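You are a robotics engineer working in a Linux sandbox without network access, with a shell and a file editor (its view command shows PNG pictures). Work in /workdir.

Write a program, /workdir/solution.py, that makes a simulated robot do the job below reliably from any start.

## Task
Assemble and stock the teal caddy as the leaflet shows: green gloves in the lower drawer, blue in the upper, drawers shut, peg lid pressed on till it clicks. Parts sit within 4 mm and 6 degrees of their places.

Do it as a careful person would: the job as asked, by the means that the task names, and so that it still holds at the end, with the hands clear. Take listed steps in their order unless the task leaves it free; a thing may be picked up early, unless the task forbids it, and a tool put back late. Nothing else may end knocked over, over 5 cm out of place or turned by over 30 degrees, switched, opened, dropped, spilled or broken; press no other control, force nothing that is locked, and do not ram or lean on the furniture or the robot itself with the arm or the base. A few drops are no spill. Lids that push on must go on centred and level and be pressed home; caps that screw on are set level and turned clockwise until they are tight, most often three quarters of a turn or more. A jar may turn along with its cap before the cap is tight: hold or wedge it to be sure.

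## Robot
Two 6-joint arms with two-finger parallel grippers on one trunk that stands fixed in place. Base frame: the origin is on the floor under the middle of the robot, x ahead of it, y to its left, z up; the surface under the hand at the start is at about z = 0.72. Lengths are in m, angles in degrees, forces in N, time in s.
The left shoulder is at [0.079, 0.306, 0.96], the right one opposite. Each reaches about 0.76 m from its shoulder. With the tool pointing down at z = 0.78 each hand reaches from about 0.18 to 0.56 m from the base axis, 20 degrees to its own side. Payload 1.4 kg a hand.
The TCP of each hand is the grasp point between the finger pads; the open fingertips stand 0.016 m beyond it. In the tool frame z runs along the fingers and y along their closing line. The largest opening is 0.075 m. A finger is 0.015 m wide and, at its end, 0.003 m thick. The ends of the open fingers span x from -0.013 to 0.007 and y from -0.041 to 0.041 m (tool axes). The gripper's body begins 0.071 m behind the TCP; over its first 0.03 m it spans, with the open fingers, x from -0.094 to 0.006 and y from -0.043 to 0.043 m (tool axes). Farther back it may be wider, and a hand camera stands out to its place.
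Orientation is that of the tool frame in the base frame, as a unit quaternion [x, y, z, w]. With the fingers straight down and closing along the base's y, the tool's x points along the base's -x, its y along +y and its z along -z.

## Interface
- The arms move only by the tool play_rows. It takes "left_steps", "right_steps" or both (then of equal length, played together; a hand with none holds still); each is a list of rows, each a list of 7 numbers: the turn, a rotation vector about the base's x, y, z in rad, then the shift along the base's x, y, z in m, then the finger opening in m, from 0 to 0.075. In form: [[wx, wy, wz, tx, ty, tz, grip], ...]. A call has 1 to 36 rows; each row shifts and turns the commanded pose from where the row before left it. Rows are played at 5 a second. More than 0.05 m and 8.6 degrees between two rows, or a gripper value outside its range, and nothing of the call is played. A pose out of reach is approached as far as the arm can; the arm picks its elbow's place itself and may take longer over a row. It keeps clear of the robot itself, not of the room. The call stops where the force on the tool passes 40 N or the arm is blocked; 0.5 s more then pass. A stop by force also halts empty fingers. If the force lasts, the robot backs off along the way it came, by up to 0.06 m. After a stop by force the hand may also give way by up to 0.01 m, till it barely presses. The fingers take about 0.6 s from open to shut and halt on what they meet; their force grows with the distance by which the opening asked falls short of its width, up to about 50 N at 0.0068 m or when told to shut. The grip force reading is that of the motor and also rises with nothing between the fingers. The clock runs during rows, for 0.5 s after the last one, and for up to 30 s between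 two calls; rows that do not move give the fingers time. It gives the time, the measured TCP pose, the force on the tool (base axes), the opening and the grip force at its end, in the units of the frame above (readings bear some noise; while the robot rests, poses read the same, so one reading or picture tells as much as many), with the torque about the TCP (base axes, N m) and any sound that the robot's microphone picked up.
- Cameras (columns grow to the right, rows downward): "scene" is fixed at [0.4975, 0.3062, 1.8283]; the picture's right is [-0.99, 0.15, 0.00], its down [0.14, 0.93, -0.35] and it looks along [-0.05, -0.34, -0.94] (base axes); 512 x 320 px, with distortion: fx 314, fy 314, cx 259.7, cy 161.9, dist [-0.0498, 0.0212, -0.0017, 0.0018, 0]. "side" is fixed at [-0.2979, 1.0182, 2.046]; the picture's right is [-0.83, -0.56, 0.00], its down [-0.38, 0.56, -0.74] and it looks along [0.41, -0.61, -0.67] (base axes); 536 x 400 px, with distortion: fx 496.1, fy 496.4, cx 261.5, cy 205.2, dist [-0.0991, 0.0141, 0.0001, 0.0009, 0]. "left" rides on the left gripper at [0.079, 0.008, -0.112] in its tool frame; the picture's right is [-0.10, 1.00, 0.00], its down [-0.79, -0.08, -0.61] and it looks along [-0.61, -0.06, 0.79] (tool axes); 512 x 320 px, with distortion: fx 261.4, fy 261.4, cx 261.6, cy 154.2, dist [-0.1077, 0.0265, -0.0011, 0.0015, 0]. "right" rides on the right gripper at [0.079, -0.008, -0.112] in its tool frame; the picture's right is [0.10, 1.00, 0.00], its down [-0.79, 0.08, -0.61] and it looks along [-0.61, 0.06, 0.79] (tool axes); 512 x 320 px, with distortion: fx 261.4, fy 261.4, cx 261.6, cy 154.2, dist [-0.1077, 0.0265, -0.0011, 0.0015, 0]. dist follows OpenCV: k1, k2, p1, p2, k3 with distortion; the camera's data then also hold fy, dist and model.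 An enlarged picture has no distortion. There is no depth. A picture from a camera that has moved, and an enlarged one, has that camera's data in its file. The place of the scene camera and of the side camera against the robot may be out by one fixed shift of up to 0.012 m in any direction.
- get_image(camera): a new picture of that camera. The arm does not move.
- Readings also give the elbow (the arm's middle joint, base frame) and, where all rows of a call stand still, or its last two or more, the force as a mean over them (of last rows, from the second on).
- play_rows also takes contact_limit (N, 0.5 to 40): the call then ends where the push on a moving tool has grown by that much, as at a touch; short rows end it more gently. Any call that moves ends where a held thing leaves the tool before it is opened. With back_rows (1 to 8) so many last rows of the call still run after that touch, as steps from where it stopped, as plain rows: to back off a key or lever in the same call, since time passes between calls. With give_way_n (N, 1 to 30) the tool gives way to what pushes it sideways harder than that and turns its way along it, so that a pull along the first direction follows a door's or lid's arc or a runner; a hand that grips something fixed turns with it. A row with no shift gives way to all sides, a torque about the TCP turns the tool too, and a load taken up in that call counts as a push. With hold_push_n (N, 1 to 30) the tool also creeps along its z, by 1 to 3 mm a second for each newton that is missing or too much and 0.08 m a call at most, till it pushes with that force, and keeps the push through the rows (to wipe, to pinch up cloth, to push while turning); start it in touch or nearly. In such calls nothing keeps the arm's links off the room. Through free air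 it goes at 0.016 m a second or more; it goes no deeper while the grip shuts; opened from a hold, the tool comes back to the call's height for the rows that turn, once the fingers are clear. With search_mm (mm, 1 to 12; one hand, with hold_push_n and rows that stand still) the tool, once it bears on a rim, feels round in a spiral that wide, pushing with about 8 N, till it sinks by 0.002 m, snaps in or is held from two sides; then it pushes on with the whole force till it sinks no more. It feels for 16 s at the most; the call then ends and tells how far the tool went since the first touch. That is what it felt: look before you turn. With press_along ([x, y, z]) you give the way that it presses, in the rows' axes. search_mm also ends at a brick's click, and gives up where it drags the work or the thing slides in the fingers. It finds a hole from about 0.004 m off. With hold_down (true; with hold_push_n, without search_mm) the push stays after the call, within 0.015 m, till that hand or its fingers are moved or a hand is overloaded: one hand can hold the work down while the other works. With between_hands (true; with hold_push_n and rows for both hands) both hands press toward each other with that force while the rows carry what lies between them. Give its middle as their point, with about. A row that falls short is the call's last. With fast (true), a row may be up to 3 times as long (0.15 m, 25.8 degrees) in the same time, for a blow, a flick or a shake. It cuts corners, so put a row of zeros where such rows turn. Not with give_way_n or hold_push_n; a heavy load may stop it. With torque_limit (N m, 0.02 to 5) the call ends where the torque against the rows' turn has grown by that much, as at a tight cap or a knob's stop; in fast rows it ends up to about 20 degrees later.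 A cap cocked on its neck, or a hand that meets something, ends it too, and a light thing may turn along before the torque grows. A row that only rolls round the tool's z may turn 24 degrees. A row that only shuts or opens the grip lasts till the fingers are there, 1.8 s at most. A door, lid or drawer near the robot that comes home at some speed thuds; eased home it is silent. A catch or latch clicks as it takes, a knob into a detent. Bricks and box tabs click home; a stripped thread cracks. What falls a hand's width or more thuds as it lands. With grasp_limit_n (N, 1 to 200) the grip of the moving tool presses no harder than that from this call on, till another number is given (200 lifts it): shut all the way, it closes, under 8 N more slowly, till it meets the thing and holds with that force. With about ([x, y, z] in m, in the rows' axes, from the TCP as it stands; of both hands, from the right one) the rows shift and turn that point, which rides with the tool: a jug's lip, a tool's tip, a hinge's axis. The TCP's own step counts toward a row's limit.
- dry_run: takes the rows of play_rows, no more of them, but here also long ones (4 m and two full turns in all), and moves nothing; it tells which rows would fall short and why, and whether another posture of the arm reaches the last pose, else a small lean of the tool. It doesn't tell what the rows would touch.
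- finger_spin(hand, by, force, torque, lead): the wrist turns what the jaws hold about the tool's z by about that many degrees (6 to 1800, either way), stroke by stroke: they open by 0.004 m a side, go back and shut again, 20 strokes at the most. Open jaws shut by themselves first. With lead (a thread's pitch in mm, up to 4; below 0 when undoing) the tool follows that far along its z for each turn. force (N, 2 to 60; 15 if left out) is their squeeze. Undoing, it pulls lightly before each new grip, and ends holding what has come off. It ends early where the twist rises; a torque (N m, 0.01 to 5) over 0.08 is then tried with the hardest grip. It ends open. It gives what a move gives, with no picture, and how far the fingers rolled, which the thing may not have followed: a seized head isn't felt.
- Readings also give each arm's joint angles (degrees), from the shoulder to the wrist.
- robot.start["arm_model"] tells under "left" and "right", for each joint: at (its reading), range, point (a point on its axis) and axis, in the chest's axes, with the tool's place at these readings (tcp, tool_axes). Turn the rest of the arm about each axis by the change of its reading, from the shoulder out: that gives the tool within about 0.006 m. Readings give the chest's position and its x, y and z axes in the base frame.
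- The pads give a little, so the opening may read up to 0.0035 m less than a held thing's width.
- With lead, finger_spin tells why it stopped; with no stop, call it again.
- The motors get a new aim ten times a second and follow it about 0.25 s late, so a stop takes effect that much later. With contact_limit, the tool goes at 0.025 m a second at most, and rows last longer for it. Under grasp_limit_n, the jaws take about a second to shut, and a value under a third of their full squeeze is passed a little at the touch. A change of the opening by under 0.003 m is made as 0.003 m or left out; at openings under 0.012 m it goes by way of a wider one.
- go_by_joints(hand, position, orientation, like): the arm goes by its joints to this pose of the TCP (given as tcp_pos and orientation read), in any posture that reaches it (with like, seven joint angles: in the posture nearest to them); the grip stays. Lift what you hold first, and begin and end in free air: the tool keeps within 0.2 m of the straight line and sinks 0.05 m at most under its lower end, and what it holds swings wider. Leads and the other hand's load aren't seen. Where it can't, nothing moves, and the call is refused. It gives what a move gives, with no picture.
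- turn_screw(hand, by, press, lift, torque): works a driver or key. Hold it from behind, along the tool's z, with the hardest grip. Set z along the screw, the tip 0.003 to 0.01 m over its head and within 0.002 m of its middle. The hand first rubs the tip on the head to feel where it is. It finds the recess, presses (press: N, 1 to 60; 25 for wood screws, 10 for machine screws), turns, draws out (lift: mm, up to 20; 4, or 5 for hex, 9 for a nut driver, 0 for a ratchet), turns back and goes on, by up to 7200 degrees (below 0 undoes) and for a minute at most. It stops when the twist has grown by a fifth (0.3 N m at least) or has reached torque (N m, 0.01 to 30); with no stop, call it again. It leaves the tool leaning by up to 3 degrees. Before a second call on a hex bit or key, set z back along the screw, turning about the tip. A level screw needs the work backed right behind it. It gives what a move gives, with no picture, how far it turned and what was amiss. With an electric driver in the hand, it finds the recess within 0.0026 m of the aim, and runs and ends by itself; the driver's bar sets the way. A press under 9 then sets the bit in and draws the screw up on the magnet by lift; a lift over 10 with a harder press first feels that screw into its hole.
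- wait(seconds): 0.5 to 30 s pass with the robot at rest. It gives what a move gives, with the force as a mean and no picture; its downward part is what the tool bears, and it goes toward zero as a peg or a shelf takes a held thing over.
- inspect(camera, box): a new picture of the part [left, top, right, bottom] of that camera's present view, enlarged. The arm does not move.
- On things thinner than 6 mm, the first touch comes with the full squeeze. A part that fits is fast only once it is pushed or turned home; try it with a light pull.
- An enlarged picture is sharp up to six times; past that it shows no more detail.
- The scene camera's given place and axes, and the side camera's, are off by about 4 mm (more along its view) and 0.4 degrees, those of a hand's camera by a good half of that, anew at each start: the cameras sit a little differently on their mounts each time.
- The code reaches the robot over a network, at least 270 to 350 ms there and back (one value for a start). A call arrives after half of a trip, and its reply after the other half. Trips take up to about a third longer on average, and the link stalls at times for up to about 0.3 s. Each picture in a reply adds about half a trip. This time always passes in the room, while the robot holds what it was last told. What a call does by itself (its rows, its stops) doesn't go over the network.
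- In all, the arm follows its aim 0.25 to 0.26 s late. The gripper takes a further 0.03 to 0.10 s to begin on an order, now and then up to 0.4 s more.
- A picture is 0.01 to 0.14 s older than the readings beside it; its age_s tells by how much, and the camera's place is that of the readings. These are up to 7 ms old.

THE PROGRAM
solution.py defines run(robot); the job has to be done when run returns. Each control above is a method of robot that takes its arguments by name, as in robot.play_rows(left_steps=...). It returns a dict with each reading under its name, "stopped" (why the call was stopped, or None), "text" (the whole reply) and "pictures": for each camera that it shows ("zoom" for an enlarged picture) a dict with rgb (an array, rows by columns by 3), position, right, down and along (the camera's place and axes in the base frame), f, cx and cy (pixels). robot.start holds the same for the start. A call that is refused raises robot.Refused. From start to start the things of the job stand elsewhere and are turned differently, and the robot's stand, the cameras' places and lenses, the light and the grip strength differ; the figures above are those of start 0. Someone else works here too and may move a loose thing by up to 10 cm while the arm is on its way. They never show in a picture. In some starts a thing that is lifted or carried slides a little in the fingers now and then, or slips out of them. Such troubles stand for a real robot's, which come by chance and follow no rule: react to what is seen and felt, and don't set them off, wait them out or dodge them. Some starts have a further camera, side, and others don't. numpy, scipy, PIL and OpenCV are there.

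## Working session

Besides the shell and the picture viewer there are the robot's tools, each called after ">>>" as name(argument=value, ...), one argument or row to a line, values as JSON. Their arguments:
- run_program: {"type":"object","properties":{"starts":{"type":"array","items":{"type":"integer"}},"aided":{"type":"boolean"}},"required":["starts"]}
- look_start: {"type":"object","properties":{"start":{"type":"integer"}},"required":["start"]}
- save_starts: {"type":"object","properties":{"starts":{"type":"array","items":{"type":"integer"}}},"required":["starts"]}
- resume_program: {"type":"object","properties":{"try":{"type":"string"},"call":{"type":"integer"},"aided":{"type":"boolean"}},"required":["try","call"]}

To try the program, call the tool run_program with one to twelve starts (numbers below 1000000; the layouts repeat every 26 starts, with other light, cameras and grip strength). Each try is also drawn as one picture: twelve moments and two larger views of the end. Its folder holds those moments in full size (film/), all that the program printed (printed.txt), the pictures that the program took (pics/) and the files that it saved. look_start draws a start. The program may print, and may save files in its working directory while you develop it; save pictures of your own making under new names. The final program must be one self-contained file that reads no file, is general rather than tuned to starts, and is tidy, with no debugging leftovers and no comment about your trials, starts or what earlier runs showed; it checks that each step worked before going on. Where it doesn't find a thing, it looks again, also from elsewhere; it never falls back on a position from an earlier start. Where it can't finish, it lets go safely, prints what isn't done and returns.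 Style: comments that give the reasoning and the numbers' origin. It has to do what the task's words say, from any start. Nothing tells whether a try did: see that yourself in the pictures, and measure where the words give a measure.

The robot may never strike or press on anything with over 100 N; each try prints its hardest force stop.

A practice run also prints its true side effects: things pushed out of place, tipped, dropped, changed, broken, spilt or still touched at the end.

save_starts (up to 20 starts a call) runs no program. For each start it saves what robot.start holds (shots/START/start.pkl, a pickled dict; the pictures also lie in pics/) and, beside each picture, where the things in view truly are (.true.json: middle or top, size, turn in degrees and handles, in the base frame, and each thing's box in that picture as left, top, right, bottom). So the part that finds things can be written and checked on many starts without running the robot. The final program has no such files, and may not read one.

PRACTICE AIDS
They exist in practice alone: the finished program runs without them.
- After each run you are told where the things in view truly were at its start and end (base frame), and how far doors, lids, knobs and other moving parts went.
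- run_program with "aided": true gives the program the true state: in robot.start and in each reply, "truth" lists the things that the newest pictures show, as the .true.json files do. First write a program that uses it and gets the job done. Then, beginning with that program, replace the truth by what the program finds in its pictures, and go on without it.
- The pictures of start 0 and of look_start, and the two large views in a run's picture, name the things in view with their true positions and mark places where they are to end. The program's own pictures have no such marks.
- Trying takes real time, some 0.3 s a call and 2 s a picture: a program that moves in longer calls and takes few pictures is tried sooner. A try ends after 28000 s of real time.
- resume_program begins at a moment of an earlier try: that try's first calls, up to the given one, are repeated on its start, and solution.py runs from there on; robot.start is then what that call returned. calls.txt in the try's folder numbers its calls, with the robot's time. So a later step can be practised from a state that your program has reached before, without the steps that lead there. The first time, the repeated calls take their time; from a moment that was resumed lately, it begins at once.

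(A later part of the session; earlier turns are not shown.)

View /tmp/t290.png

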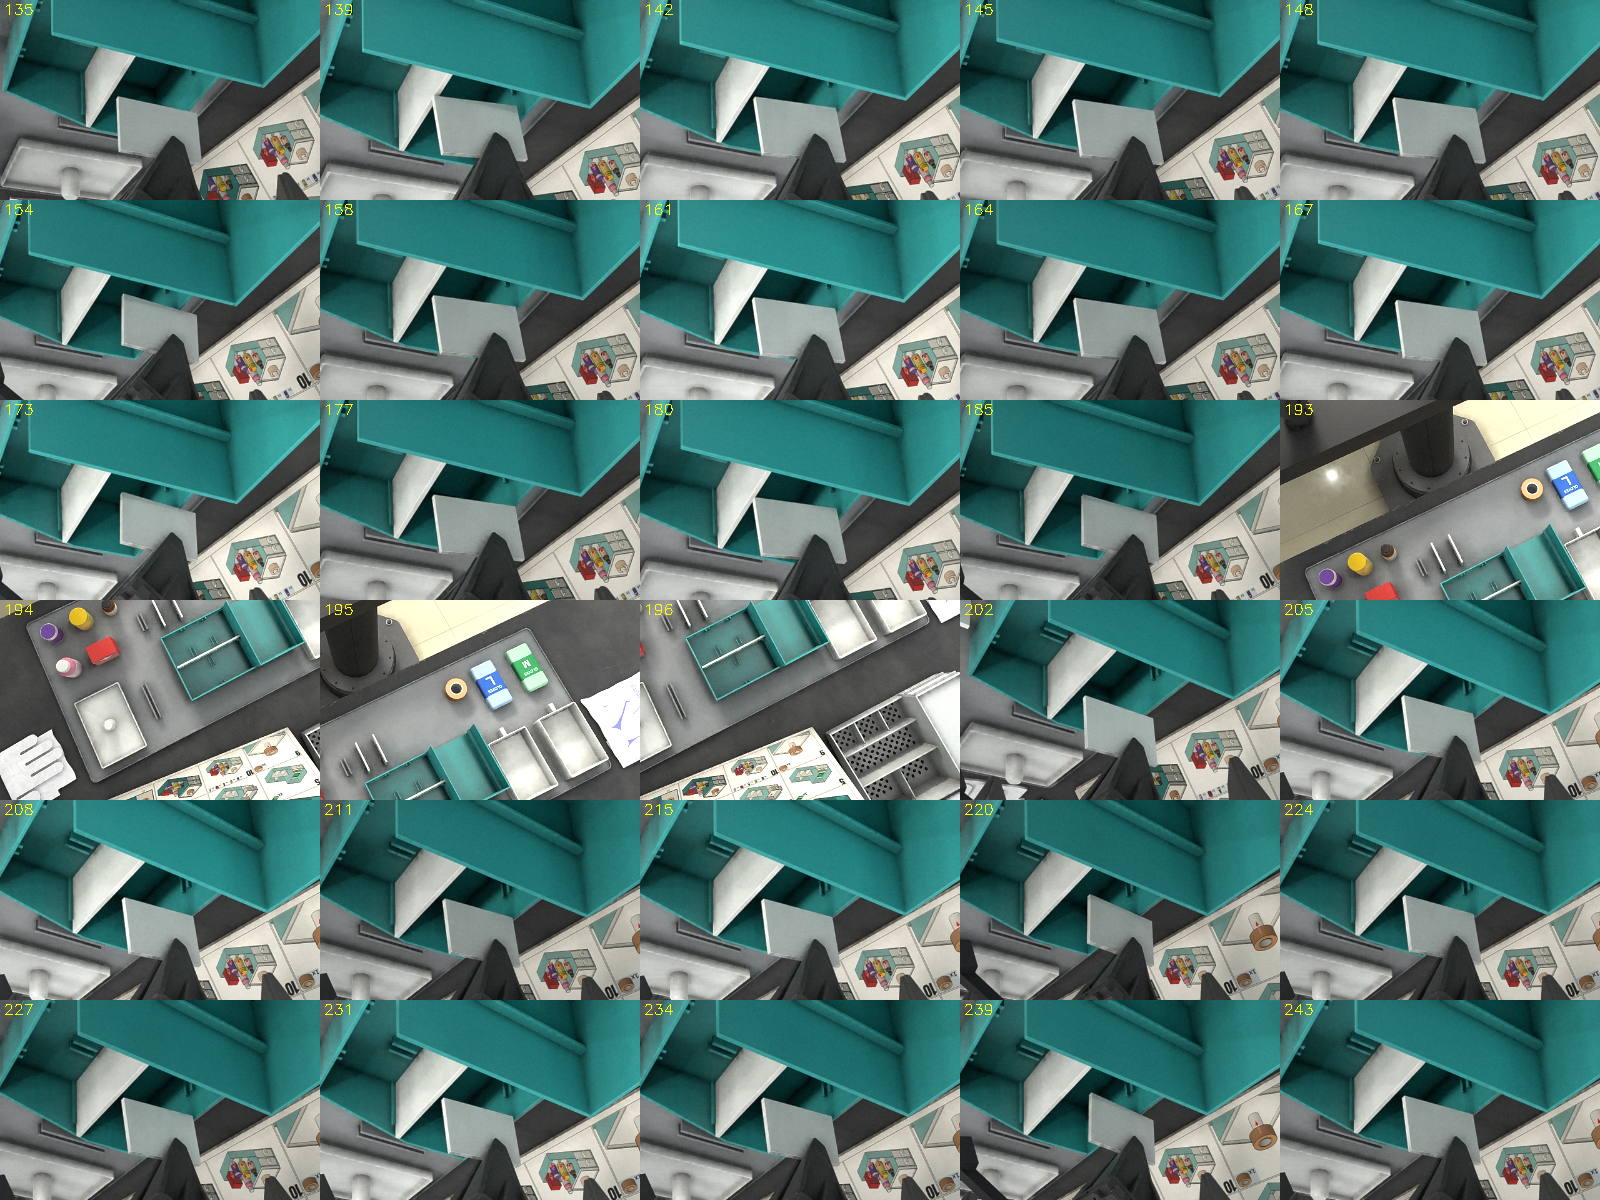

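```bash
cd /workdir && cmp solution.py final_047.py && echo same && wc -l solution.py && ls src && grep -n "class Plate" -A 230 src/job.py
```

```text
same
2483 solution.py
arm.py
belief.py
bench.py
debug.py
job.py
kin.py
plan.py
rescue.py
shapes.py
vision.py
140:class Plate(Fitting):
141-    """A divider has 1 mm of play each way. Its far corner goes in first and finds the far wall by touch."""
142-
143-    LEEWAY, PLAY = [3.5, 3, 3, 6, 4, 4], 1
144-
145-    @staticmethod
146-    def ways(step):
147-        """At full stretch the long one is leant toward the robot, set as deep as its play allows, and left to slide down."""
148-        near, _, ribs = step.heights
149-        leans = [(0, 0)] + [(4, ribs - 14), (7, ribs - 8)] * (step.kind == 'long')
150-        return [(0.3 * (lean > 0) + lean / 15, np.eye(4),
151-                 [shift(x, 0, z) @ turn(x=-lean) for x, z in ((-8, near + 20), (0, ribs), (0, last))])
152-                for lean, last in leans]
153-
154-    def at(self, along, across, height, pitch=0.0):
155-        half = 1000 * self.part.high[0]
156-        return shift(along - half, across, height) @ pose(self.last[:3, :3]) @ turn(y=pitch) @ shift(half, 0, 0)
157-
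158-    def feet(self):
159-        """The two lower corners in the seat's frame (mm)."""
160-        return 1000 * apply(self.offset(), [(self.part.low[0], 0, 0), (self.part.high[0], 0, 0)])
161-
162-    def sink(self, height, pitch, below):
163-        """Goes down to this height; while the plate stays on a wall or rib, rubs it round till it drops in."""
164-        self.go(self.at(1, 0, height, pitch), pace=2.5)
165-        aside, turns = 0, np.arange(17) * math.pi / 4
166-        for radius in 1.5, 2.5, 3.5, None:
167-            self.see()
168-            along, across, _ = self.feet().mean(0)
169-            if self.feet()[:, 2].max() < below or abs(along) > 8:
170-                return abs(along) < 8 and np.abs(self.feet()[:, 1]).max() < 3
171-            if radius:
172-                # As a rib takes its load the soft wrist carries the plate aside, so the rubbing is centred the other way.
173-                aside = np.clip(aside - 0.8 * across, -7, 7)
174-                note('  rub', radius, aside)  #dev
175-                self.go(*[self.at(0.5 + 0.6 * radius * math.sin(a / 2), aside + radius * math.sin(a), height, pitch)
176-                          for a in turns], pace=5)
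177-        return False
178-
179-    def insert(self):
180-        near, far, ribs = self.step.heights
181-        last = 1000 * self.last[2, 3]
182-        # The far corner has to be 4 mm under the far wall's top while the near one is 4 mm over the near wall's.
183-        pitch = max(1.5, math.degrees((near + 8 - far) / (2000 * self.part.high[0])))
184-        self.arrive(self.at(-9, 0, near + 20))
185-        for _ in range(3):
186-            self.steer(self.at(-5, 0, near + 4, pitch), [2.5, 1, 2.5, 1, 1, 0.8])
187-            # At full stretch friction may leave the arm so high that the far corner would ride over its wall.
188-            if self.feet()[1, 2] > far - 2:
189-                self.go(self.at(-7, 0, near + 1, pitch), pace=2)
190-            self.go(self.at(1.5, 0, near + 3, pitch), self.at(1.5, 0, near - 2, min(pitch, 3)), pace=2)
191-            if self.sink(ribs - 8, 0.5, ribs - 4) and self.sink(last - 2.5, 0, last + 3.5):
192-                return
193-            self.go(self.at(0, 0, near + 6), pace=4)
194-        raise Trouble('the divider does not go into its slots')
195-
196-    def withdraw(self):
197-        near = self.step.heights[0]
198-        if self.arm.is_holding() and self.feet()[:, 2].min() < near + 10 and np.abs(self.error(np.eye(4))[:2]).max() < 15:
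199-            self.go(self.at(0, 0, near + 6), self.at(-9, 0, near + 20), pace=4)
200-
201-
202-class Drawer(Fitting):
203-    """A drawer has 2 mm of play to each side, and the lower one 2.5 mm in height: too little to aim at.
204-
205-    So it comes askew and its right corner goes in first, clear of wall and rail. Then floor and wall guide it.
206-    """
207-
208-    LEAD, PLAY = shift(73, 0, 0), [4, 0.5, 0.5]
209-    # This far out the middle of its nose is at the tower's mouth. Askew by so many degrees, its corner is 6.5 mm farther on.
210-    MOUTH, SKEW = -147, 8
211-    # The part of the tray that it sweeps, in the caddy's frame.
212-    LANE = Solid([(x, y, z) for x, y in ((-75, 25), (-75, 136), (-232, 114), (-232, 5)) for z in (0, 3)], WHITE)
213-
214-    @classmethod
215-    def at(cls, x, y, height, skew=0.0, pitch=0.0):
216-        return shift(x, y, height) @ cls.LEAD @ turn(z=skew) @ turn(y=pitch) @ inv(cls.LEAD)
217-
218-    @classmethod
219-    def ways(cls, step):
220-        return [(0, np.eye(4), [cls.at(cls.MOUTH + x, y, height, cls.SKEW, 1.5)
221-                                for x, y, height in ((-16, 10, 30), (-12, 10, 3), (1, -4, 0))] + [np.eye(4)])]
222-
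223-    def is_in(self):
224-        """The deeper it is in, the less an error across the tower can mean that it has missed."""
225-        depth, y, z = self.error(np.eye(4))[:3] - (self.MOUTH, 0, 0)
226-        return depth > 9 and abs(y) < 5 + depth / 10 and abs(z) < 7 + depth / 10
227-
228-    def sits_right(self):
229-        return self.is_in() and self.error(np.eye(4))[0] > -2.8
230-
231-    def enter(self):
232-        """The soft arm is led 3 mm past the floor and 6 mm past the wall, which takes about half a newton."""
233-        lift, rest = self.step.heights
234-        skewed = lambda x, y, height, pitch=1.5: self.at(self.MOUTH + x, y, height, self.SKEW, pitch)
235-        self.arrive(skewed(-18, 10, lift + 20, 4))
236-        for _ in range(3):
237-            self.steer(skewed(-12, 10, lift), [3, 2.5, 3, 1, 1.5, 1.5])
238-            self.go(skewed(1.5, 10, lift), pace=3, free=True)
239-            self.see()
240-            if self.error(skewed(0, 10, lift))[0] < -2:
241-                self.go(skewed(3, 10, lift), pace=3)
242-            self.go(skewed(2, 10, rest), skewed(2, -8, rest), self.at(self.MOUTH + 14, -8, rest, self.SKEW - 3, 1),
243-                    self.at(self.MOUTH + 30, -2, 0, 0, 0.5), pace=2.5)
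244-            self.see()
245-            if self.is_in():
246-                return
247-            self.go(skewed(-14, 0, lift), pace=4)
248-        raise Trouble('the drawer does not go into the tower')
249-
250-    def insert(self):
251-        if not self.is_in():
252-            self.enter()
253-        for x in -60, -10, 1, 2.5:
254-            if self.error(np.eye(4))[0] < min(x, -1.2):
255-                self.go(self.at(x, 0, 0.6), pace=5)
256-                self.see()
257-
258-    def withdraw(self):
259-        if self.arm.is_holding() and self.MOUTH - 10 < self.error(np.eye(4))[0] and abs(self.error(np.eye(4))[1:3]).max() < 15:
260-            self.go(self.at(self.MOUTH - 14, 0, 0.8), pace=5)
261-
262-    def leave(self):
263-        """The arm springs aside as it lets go; a finger that brushed the handle would draw the drawer out again."""
264-        self.arm.set_grip(0.032)
265-        back = self.bench.caddy.world()[:3, :3] @ (-15, 0, 25)
266-        self.bench.go(self.arm, shift(*back) @ self.arm.tool.world(), pace=5)
267-
268-
269-class Lid(Fitting):
270-    @staticmethod
271-    def ways(step):
272-        return [(0.3 * (yaw != 0), turn(z=yaw), [shift(0, 0, 50), shift(0, 0, 10), np.eye(4)]) for yaw in (0, 180)]
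273-
274-    def insert(self):
275-        """Its plug has half a millimetre of play. While that stays on the rim, 4.5 mm high, it is drawn across its place."""
276-        self.arrive(shift(0, 0, 30))
277-        for force in 17, 20, 23:
278-            self.steer(shift(0, 0, 10), [1.2, 1.2, 3, 0.8, 0.8, 0.7])
279-            self.go(shift(0, 0, -3), pace=2)
280-            for r in 2, 3, 4:
281-                self.see()
282-                x, y, z = self.error(np.eye(4))[:3]
283-                if z < 3.2 and math.hypot(x, y) < 2:
284-                    break
285-                square = (0, 0), (r, r), (-r, r), (-r, -r), (r, -r)
286-                self.go(*[shift(a - 0.7 * x, b - 0.7 * y, 0) for a, b in square], shift(0, 0, -3), pace=2)
287-            self.arm.press(np.array([0, 0, -force]))
288-            if 'snap' in self.arm.heard:
289-                return
290-        raise Trouble('the lid does not click')
291-
292-    def check(self):
293-        """The click tells more than a picture, and a lid that has clicked must not be pulled at."""
294-        if 'snap' in self.arm.heard:
295-            return self.bench.belief.put(self.part, self.seat, self.bench.caddy, spreads(0.5, 0.3))
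296-        super().check()
297-        raise Trouble('the lid has not clicked')
298-
299-
300-# ---------------------------------------------------------------- the leaflet
301-
302-class Step:
303-    def __init__(self, name, kind, seat, fitting=Fitting, heights=()):
304-        self.name, self.kind, self.seat, self.fitting, self.heights = name, kind, seat, fitting, heights
305-
306-
307-# Seats are in the caddy's frame. A divider's heights over its seat: the near wall, the far wall, the highest ribs.
308-# A drawer's: as its corner goes in, and as it moves over to the wall (the upper one has to stay above the rail).
309-STEPS = [
310-    Step('the long divider', 'long', shift(0, -51, 3) @ turn(z=90), Plate, (56.4, 101.5, 45.6)),
311-    Step('the back divider', 'short', shift(37, -51, 3), Plate, (58, 58.6, 34)),
312-    Step('the front right divider', 'short', shift(-37, -77, 3), Plate, (36.3, 58, 28)),
313-    Step('the front left divider', 'short', shift(-37, -25, 3), Plate, (36.3, 58, 28)),
314-    Step('the lower drawer', 'drawer', shift(-0.7, 77.5, 3), Drawer, (7, -3)),
315-    Step('the green gloves', 'green', shift(1, 77.5, 6), Gloves),
316-    Step('the upper drawer', 'drawer', shift(-0.7, 77.5, 52.7), Drawer, (10, 10)),
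317-    Step('the blue gloves', 'blue', shift(-1, 77.5, 55.7), Gloves),
318-    Step('the peg lid', 'lid', shift(0, 77.5, 100), Lid),
319-    Step('the tape roll', 'tape', shift(0, 77.5, 107.6)),
320-    Step('the purple gauze roll', 'purple', shift(-37, -103, 3)),
321-    Step('the yellow tub', 'yellow', shift(-37, -51, 3)),
322-    Step('the brown bottle', 'brown', shift(-37, 1, 3)),
323-    Step('the red carton', 'red', shift(37, -90, 3)),
324-    Step('the pink bottle', 'pink', shift(37, -12, 3))]
325-
326-# The arms work best with the caddy here. For a drawer it is farther off, or the hand's camera would meet the trunk.
327-HANDY = dict(long=(0.565, -0.03), short=(0.565, -0.03), drawer=(0.585, -0.03))
328-ATTEMPTS = 6
329-
330-
331-class Job(Rescue):
332-    def __init__(self, robot):
333-        super().__init__(robot)
334-        self.done, self.fitting, self.origin = {}, None, None
335-
336-    @property
337-    def mishaps(self):
338-        """What is worth another attempt: a fit that breaks down numerically raises ValueError."""
339-        return Trouble, self.robot.Refused, ValueError
340-
341-    def unfitted(self):
342-        return [t for t in self.things if all(t is not fitting.part for fitting in self.done.values())]
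343-
344-    def courses(self, step):
345-        """For each way to end a step, the poses that its part goes through; and the ways' costs."""
346-        ways = step.fitting.ways(step)
347-        return ([[self.caddy.world() @ step.seat @ S @ offset for offset in offsets] for _, S, offsets in ways],
348-                [way[0] for way in ways])
349-
350-    def parts(self, step):
351-        """A part that is held, has tumbled or sits badly in the caddy has to come first."""
352-        parts = [t for t in self.unfitted() if t.kind == step.kind]
353-        return [t for t in parts if t.is_held()] or [t for t in parts if t.parent] or parts
354-
355-    def plan(self, step):
356-        """The best part, arm, grasp and way for a step, as their worth and a fitting."""
357-        (poses, costs), relief, best = self.courses(step), self.relief(), (NO_PLAN, None)
358-        for part, arm in itertools.product(self.parts(step), [a for a in self.arms if a.held] or self.arms):
359-            # A part that sits badly in the caddy is not in its own way.
360-            value, way, grasp, width = Choice(arm, part, relief).best(poses, costs, self.relief(part) if part.parent else relief)
361-            others = Relief([t for t in self.loose() if t not in (self.caddy, part)], self.tray)
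362-            if value > best[0] and others.rise(poses[way], part.skin(), 2).max() < 0.004:
363-                _, S, offsets = step.fitting.ways(step)[way]
364-                best = (value, step.fitting(self, step, arm, part, grasp, width, step.seat @ S, offsets))
365-        return best
366-
367-    def finals(self, step, part):
368-        """For each arm, the better grasps (with their widths) by which it could do a step, however it came by them."""
369-        (poses, costs), relief = self.courses(step), self.relief(part)
370-        sample = [GRASPS[part.kind][k] for k in self.rng.permutation(len(GRASPS[part.kind]))[:240 // len(part.flips)]]
```

```bash
cd /workdir && sed -n 1,139p src/job.py && cat lg.sh && cat t/a.py && cat t/bad2.py && ls | head -80
```

```text
# ---------------------------------------------------------------- the ways to fit a part

class Fitting:
    """Brings a part to its seat. Offsets are poses of the part in the seat's frame."""

    LEAD = np.eye(4)
    # How far (mm, degrees) a part may be seen to sit from its seat along and about each axis, and how freely it shifts there (mm).
    LEEWAY, PLAY = [7, 7, 5, 8, 8, 180], [2, 2, 1]

    def __init__(self, bench, step, arm, part, grasp, width, seat, offsets):
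        self.bench, self.step, self.arm, self.part, self.grasp, self.width = bench, step, arm, part, grasp, width
        self.seat, self.offsets, self.last = seat, offsets, offsets[-1]

    @staticmethod
    def ways(step):
        """The ways to end the step, each as a cost, a turn of the seat, and the offsets that the hand has to reach."""
        turns = range(0, 360, 10) if YAWS[step.kind] == [0] else (0, 180)
        return [(0.3 * (yaw != 0), turn(z=yaw), [shift(0, 0, 70), np.eye(4)]) for yaw in turns]

    def carry_out(self):
        bench, arm, part = self.bench, self.arm, self.part
        arm.heard = ''
        bench.use(arm, bench.watcher)
        self.watch()
        if not arm.held:
            bench.pick(arm, part, self.grasp, self.width)
        try:
            self.insert()
        except Trouble:
            self.withdraw()
            raise
        bench.let_go(arm, bench.caddy)
        self.leave()
        self.check()

    def watch(self):
        poses = [self.bench.caddy.world() @ self.seat @ T for T in (*self.offsets[:2], self.last)]
        self.bench.watch(self.arm, self.part, poses[1], [T @ self.grasp for T in [self.part.world()] + poses])

    def tool(self, offset):
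        return self.bench.caddy.world() @ self.seat @ offset @ inv(self.part.local)

    def offset(self):
        return inv(self.bench.caddy.world() @ self.seat) @ self.part.world()

    def error(self, offset):
        """The part's shift (mm) and turn (degrees) from this offset, at the end that leads."""
        return twist_between(offset @ self.LEAD, self.offset() @ self.LEAD) * np.repeat([1000, 180 / math.pi], 3)

    def see(self):
        self.bench.look(self.arm, self.part, self.bench.caddy)
        note('  at', self.error(np.eye(4)), 'in hand', tw(np.eye(4), self.part.local @ self.grasp), true_of(self.part))  #dev

    def go(self, *offsets, pace=3, free=False):
        self.bench.go(self.arm, *map(self.tool, offsets), pace=pace, learn=Arm.LAG * free)

    def arrive(self, offset):
        self.bench.travel(self.arm, self.tool(offset))
        self.see()

    def steer(self, offset, within):
        """Goes to an offset in free air and looks, till the part is within these errors of it."""
        for _ in range(4):
            if (np.abs(self.error(offset)) < within).all():
                break
            self.go(offset, pace=4, free=True)
            self.see()

    def clear_height(self):
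        """How far over its seat the part is above all that stands round it (mm)."""
        seat = self.bench.caddy.world() @ self.seat
        return 1000 * self.bench.relief().rise([seat], self.part.skin(), 7)[0]

    def insert(self):
        """The part is first steered above the bin's walls, which are 62 mm high, and looked at again on its way down.

        It is let go 2 mm over the floor: as a floor takes its weight, the soft wrist swings it forward by up to 5 mm.
        """
        last = max(1000 * self.last[2, 3], 2)
        top = max(self.clear_height(), last + 5, 67 - 1000 * self.seat[2, 3])
        self.arrive(shift(0, 0, top + 20))
        for height, within in [(top, 2)] + [(h, 3) for h in (50, 14) if last + 8 < h < top - 8] + [(last, 1.5)]:
            self.steer(shift(0, 0, height), [within, within, 2 * within, 2, 2, 180])
            if self.error(shift(0, 0, height))[2] > 6:
                raise Trouble('the part rests on something above its place')

    def withdraw(self):
        """Frees the part, so that the hand can rise with it."""

    def leave(self):
        self.bench.go(self.arm, shift(0, 0, 35) @ self.arm.tool.world(), pace=6)

    def is_seen(self):
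        """Looks for the part at its seat; where it is hidden, or seems amiss by only a few edges, also from two better places."""
        bench, arm, part, views, hits, amiss = self.bench, self.arm, self.part, None, [], []
        for k in 0, 6, None:
            bench.belief.put(part, self.seat, bench.caddy, spreads(self.PLAY, 1))
            # Deep in the bin few edges show, so views that tell too little are taken together.
            hits = np.r_[hits if len(hits) < TELLING else [], bench.glance(arm, part, bench.caddy).get(part, [])]
            note('check', self.step.name, self.error(np.eye(4)), f'{support(hits):.2f}/{len(hits)}', true_of(part))  #dev
            if (len(hits) >= TELLING or k is None) and support(hits) > bench.belief.bar + 0.05:
                if self.sits_right() or (len(hits) >= 3 * TELLING and support(hits) > SURE):
                    return True
                amiss += [part.local] * bool(views)
            if k is not None:
                bench.use(arm)
                views = views or bench.views(arm, part, bench.caddy.world() @ self.seat)[0]
                bench.travel(arm, views[k % len(views)])
        bench.belief.put(part, (amiss + [self.seat])[0], bench.caddy, spreads(1.5, 1.5))
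        return bool(amiss)

    def sits_right(self):
        return (np.abs(self.error(np.eye(4))) < self.LEEWAY).all()

    def check(self):
        """A part that isn't seen is searched for on the tray next; one that sits badly is taken up again."""
        if not self.is_seen():
            self.bench.lose(self.part)
            raise Trouble('the part is not seen in its place')
        if not self.sits_right():
            raise Trouble('the part does not sit right')


class Gloves(Fitting):
    """The hand is wider than the tower, so it lets the bundle go as low as it gets. Anywhere on the drawer's floor will do."""

    LEEWAY = [20, 20, 10, 15, 15, 180]

    @staticmethod
    def ways(step):
        return [(0.1 * (yaw != 0) + h / 30, turn(z=yaw), [shift(0, 0, 110 - 1000 * step.seat[2, 3]), shift(0, 0, h)])
                for yaw in (0, 180) for h in range(0, 73, 4)]

    def watch(self):
        self.bench.use(self.arm)


#!/bin/bash
# lg.sh run [from [to]] : compact log
awk -v a=${2:-0} -v b=${3:-99999} '{ if (match($0,/^\[[0-9]+\]/)) n=substr($0,2,RLENGTH-2)+0; if (n>=a && n<=b) print }' /workdir/runs/$1/log.txt | sed -E 's/  +/ /g; s/\[ /[/g; s/ \]/]/g; s/ lag \[[^]]*\]//; s/ real .*//' | python3 -c "
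import sys,re
for l in sys.stdin:
    l=l.rstrip()
    if ' look ' in l and '$V'=='':
        l=' '.join(w for w in l.split() if ':' not in w or float(w.split(':')[1].split('/')[0])<0.5 or w.startswith('caddy'))
    print(re.sub(r'(\d\.\d)\d+',r'\1',l) if ' look ' not in l else l)
" | cut -c1-220
def run(robot):
    robot = Counted(robot)
    if RESUME:
        job = load_job(min(RESUME, key=lambda r: abs(r[0] - robot.start['clock']))[1], robot)
    else:
        job = Job(robot)
        job.begin()
    try:
        for step in STEPS[len(job.done):globals().get('UNTIL', 99)]:
            checkpoint(job, step.name)
            job.carry_out(step)
        if 'UNTIL' not in globals():
            checkpoint(job, 'review')
            job.review()
    except Trouble as t:
        note('TROUBLE', t, out=True)
    checkpoint(job, 'end')
    job.finish()
def run(robot):
    robot = Counted(robot)
    mode = int(abs(robot.start['left_tcp_pos'][0] * 1e4 + robot.start['right_tcp_pos'][1] * 1e4)) % 3
    note('mode', mode, out=True)
    job = Job(robot)
    spoilt = set()
    real_drawer = Drawer.insert

    def drawer(self):
        real_drawer(self)
        if mode == 0 and not spoilt:
            spoilt.add(self.step)
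            self.go(self.at(-8, 0, 0.6), pace=2)
            self.see()
    Drawer.insert = drawer
    try:
        job.begin()
        for step in STEPS:
            checkpoint(job, step.name)
            job.carry_out(step)
        checkpoint(job, 'review')
        if mode == 2:
            f = job.done[STEPS[6]]
            job.use(f.arm)
            job.pick(f.arm, f.part, f.grasp, f.width)
            f.go(f.at(-8, 0, 0.6), pace=2)
            job.let_go(f.arm, job.caddy)
            f.leave()
            job.use()
            note('spoilt', truths('drawer'))
        job.review()
    except job.mishaps as t:
        note('TROUBLE', t, out=True)
    checkpoint(job, 'end')
    job.finish()
build.py
chk.py
dev.py
drw.py
ed.py
endst.py
final_047.py
lagstat.py
lg.sh
moves.py
off.py
old
ovs.py
pics
replay.py
runs
sf.py
shots
slips.py
solution.py
src
src_029
src_030
src_031
src_032
src_033
src_036
src_041
src_042
src_046
start0
steps.py
sup.py
sv.py
t
tile.py
tr.py
v
```

```bash
cd /workdir && sed -n 370,620p src/job.py
```

```text
        sample = [GRASPS[part.kind][k] for k in self.rng.permutation(len(GRASPS[part.kind]))[:240 // len(part.flips)]]
        rated = [(Choice(arm, part, relief, G, width).best(poses, costs, relief)[0] - cost, arm, G, width)
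                 for arm in self.arms for G, width, cost in sample]
        rated.sort(key=lambda option: -option[0])
        note('finals', *[f'{value:.2f}{arm.hand[0]}' for value, arm, _, _ in rated[:60:3]])  #dev
        return {arm: [(S @ G, width) for value, a, G, width in rated if a is arm and value > max(rated[0][0] - 0.6, NO_PLAN / 2)
                      for S in part.flips][:60] for arm in self.arms}

    def worth_at(self, thing, place, step):
        """The worth of the best plan for a step, if a thing stood at this place."""
        state = thing.state()
        thing.restore((place, None))
        value = self.plan(step)[0]
        thing.restore(state)
        return value

    def places(self, solids, yaws, spots):
        """Of these spots and turns, those to which the caddy can be slid without these solids touching anything."""
        relief, here = self.relief(self.caddy), self.caddy.world()
        spots = [T for T in spots if self.is_free(relief, [pose(None, (here[:3, 3] + T[:3, 3]) / 2)], solids[:1], 0)[0]]
        found = []
        for yaw in yaws:
            poses = [T @ turn(z=yaw) for T in spots]
            free = np.flatnonzero(self.is_free(relief, poses, solids, 4))
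            spots, found = [spots[i] for i in free], found + [poses[i] for i in free]
        return found

    @staticmethod
    def is_free(relief, poses, solids, gap):
        """For each pose, whether nothing stands on the tray within this gap of the solids' foot."""
        points = skin(solids, 0.004)
        return relief.rise(poses, points[points[:, 2] < 0.001] + (0, 0, 0.002 + gap / 1000), gap) < 0

    def arrange(self, step):
        """Slides the caddy as near to its handy place as it may go, with a free lane before the tower.

        Only a divider may call for another place. The long one stands across the arm, so that the hand can't
        lean out to it unless the caddy is turned.
        """
        floor, here = SHAPES['caddy'][1], self.caddy.world()
        # The caddy may end 50 mm from where it stood.
        spots = [pose(None, X) for X in grid(pose(None, self.origin), 44, 44) if np.linalg.norm(X - self.origin) < 0.0435]
        place = min(self.places([floor, Drawer.LANE], [0], spots), default=here,
                    key=lambda T: np.linalg.norm((T[:2, 3] - HANDY[step.kind]) * (2, 1)))
        near = (np.abs(here[:2, 3] - place[:2, 3]) < (0.012, 0.02)).all() and abs(heading(here)) < 3
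        if near and (step.kind in PLATES or self.is_free(self.relief(self.caddy), [here], [Drawer.LANE], 0)[0]):
            place = here
        if step.kind in PLATES and self.worth_at(self.caddy, place, step) < 0.55:
            others = self.places([floor], range(0, -25, -2) if step.kind == 'long' else [0], spots)
            # The wrist is about 0.17 m behind the divider's middle; what counts is its distance from the shoulder.
            others.sort(key=lambda T: np.linalg.norm(apply(T @ step.seat, (-0.17, 0, 0))[:2] - self.arms[1].chain.point[0, :2]))
            place = max([place, here] + others[:10], key=lambda T: self.worth_at(self.caddy, T, step) + 0.15 * (T is here))
        if place is not here:
            self.slide(place)

    def shunt(self, thing, step):
        """Sets a thing down on a free spot nearby, such that the step can be done. Tells whether there is one."""
        choices = [Choice(arm, thing, self.relief()) for arm in self.arms if thing is arm.held or not (arm.held or thing.is_held())]
        if not any(len(choice.grasps) for choice in choices):
            return False
        relief = self.relief(thing)
        relief.add(self.caddy.world(), Drawer.LANE)
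        spots = sorted(grid(self.tray.world(), 165, 365, 22), key=lambda X: np.linalg.norm(X - thing.world()[:3, 3]))
        places = np.array([pose(None, X) for X in spots])
        places = places[self.is_free(relief, places, thing.solids, 14)]
        places = places[[k * (k + 1) // 2 for k in range(14) if k * (k + 1) // 2 < len(places)]]
        ways, costs = [[shift(0, 0, 50) @ T, T] for T in places], [-self.worth_at(thing, T, step) for T in places]
        value, way, grasp, width, arm = max(((*choice.best(ways, costs, relief), choice.arm) for choice in choices),
                                            key=lambda best: best[0])
        if value < NO_PLAN / 2:
            return False
        note('shunt', thing.kind, arm.hand, value, thing.world()[:2, 3] * 1000, 'to', places[way][:2, 3] * 1000, 'at', grasp[:3, 3] * 1000)  #dev
        self.use(arm)
        if not arm.held:
            self.pick(arm, thing, grasp, width)
        self.set_down(arm, places[way])
        return True

    def make_room(self, step):
        """Someone may have moved things so that no grasp serves both to pick the part up and to fit it.

        Then the part is set elsewhere, or else what stands in its way. Dividers stand only in their holders.
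        Tells whether anything was moved.
        """
        movable = [t for t in self.unfitted() if t.kind in YAWS and t.kind not in (*PLATES, 'caddy')]
        return any((thing in self.parts(step) or self.worth_at(thing, np.eye(4), step) > NO_PLAN) and self.shunt(thing, step)
                   for thing in sorted(movable, key=lambda t: t.kind != step.kind))

    def find_caddy(self):
        """Where the scene camera has missed the caddy, the hands look for it."""
        if self.caddy in self.missing:
            self.locate(self.caddy)
        if self.caddy in self.missing:
            raise Trouble('the caddy is not seen')

    def recover(self):
        """Notes what has slipped, gets both hands clear and looks at the whole tray afresh."""
        for arm in self.arms:
            if arm.held:
                arm.set_grip(0)
                if not arm.is_holding():
                    self.lose(arm.held)
            if not arm.held and not arm.parked:
                arm.set_grip(max(arm.opening + 0.007, 0.02))
        for thing in [t for t in self.things if t.parent is self.tray]:
            self.lose(thing)
        before = self.caddy.world()[:3, 3]
        self.survey()
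        self.find_caddy()
        self.origin = self.origin + self.caddy.world()[:3, 3] - before

    def has_landed(self, fitting):
        """A part that slipped near its place and isn't on the tray may have gone into it."""
        part = fitting.part
        if part in self.missing and np.linalg.norm(fitting.error(np.eye(4))[:2]) < 100:
            self.missing.remove(part)
            self.things.append(part)
        elif part.parent is not self.caddy or not fitting.sits_right():
            return False
        with contextlib.suppress(Trouble):
            fitting.check()
            return True
        return False

    def prepare(self, step):
        """A fitting for the step, after what it takes to have one."""
        if step.kind in HANDY and all(t.parent is not self.caddy for t in self.unfitted()):
            self.arrange(step)
        for _ in range(5):
            fitting = self.plan(step)[1]
            if fitting:
                tell_plan(0.0, fitting)  #dev
                return fitting
            if not self.parts(step):
                raise Trouble('the part is not seen')
            # Lifting a drawer that is in the tower would lift the caddy with it.
            if step.kind == 'drawer' and self.parts(step)[0].parent is self.caddy:
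                break
            if not self.make_room(step):
                part = self.parts(step)[0]
                checkpoint(self, 'regrasp')  #dev
                self.regrasp(part, self.finals(step, part))
        raise Trouble('neither arm can bring the part to its place')

    def attempt(self, step, again):
        if again:
            self.recover()
            if self.fitting and self.has_landed(self.fitting):
                return
            # From above, a part that lies askew may pass for one that stands.
            for thing in self.missing + [t for t in self.loose() if self.fitting and t is self.fitting.part]:
                self.locate(thing)
        self.fitting = self.prepare(step)
        self.fitting.carry_out()

    def carry_out(self, step):
        self.fitting = None
        for count in range(1, ATTEMPTS + 1):
            # What the scene camera has confirmed may get by with less support: some things show poorly in some light.
            self.belief.bar = BAR - 0.04 * (count - 1)
            try:
                self.attempt(step, count > 1)
                self.done[step] = self.fitting
                return
            except self.mishaps as trouble:
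                print(f'Attempt {count} at {step.name}: {trouble}.')
                note('TROUBLE', trouble)  #dev
                checkpoint(self, 'trouble')  #dev
        raise Trouble(f'{step.name} could not be fitted')

    def begin(self):
        self.find_tray()
        for least in ALIKE, ALIKE - 0.05, ALIKE - 0.1:
            if self.missing:
                self.survey(least)
        for arm in self.arms:
            self.calibrate(arm)
        self.find_caddy()
        self.origin = self.caddy.world()[:3, 3]

    def review(self):
        """Later steps may have shaken a drawer open."""
        for step, fitting in list(self.done.items()):
            if step.kind == 'drawer' and fitting.is_seen() and not fitting.sits_right():
                del self.done[step]
                self.carry_out(step)

    def finish(self):
        """Sets down what is still held where it was taken from, and takes both hands away."""
        for arm in self.arms:
            if arm.held:
                with contextlib.suppress(*self.mishaps):
                    self.set_down(arm, arm.source)
            if arm.held:
                self.let_go(arm, None)
        for _ in range(2):
            with contextlib.suppress(Trouble):
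                self.use()


def run(robot):
    job = Job(robot)
    try:
        job.begin()
        for step in STEPS:
            job.carry_out(step)
        job.review()
    except job.mishaps as trouble:
        print(f'Giving up, since {trouble}. Not done:', ', '.join(step.name for step in STEPS if step not in job.done))
    finally:
        job.finish()
```

```bash
cd /workdir && ls runs | tail -50 | tr '\n' ' '; echo; for r in 046_279 041_266; do echo == $r; awk '/the back divider/{f=1} /front right/{f=0} f' runs/$r/log.txt | sed -E 's/  +/ /g; s/\[ /[/g; s/ \]/]/g' | grep -E " at \[|rub|TROUBLE|plan|go " | cut -c1-230 | head -70; done
```

```text
041_start267 041_start268 041_start269 041_start270 041_start271 041_start272 042_start188 042_start192 042_start209 042_start213 042_start215 042_start217 042_start232 042_start238 043_start192 043_start215 043_start217 043_start266 044_start192 044_start215 044_start217 044_start266 045_start192 045_start215 045_start217 045_start266 046_start273 046_start274 046_start275 046_start276 046_start277 046_start278 046_start279 046_start280 046_start281 046_start282 046_start283 046_start284 047_start285 047_start286 047_start287 047_start288 047_start289 047_start290 047_start291 047_start292 047_start293 047_start294 047_start295 047_start296 
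== 046_279
== 041_266awk: fatal: cannot open file `runs/046_279/log.txt' for reading: No such file or directory
awk: fatal: cannot open file `runs/041_266/log.txt' for reading: No such file or directory
```

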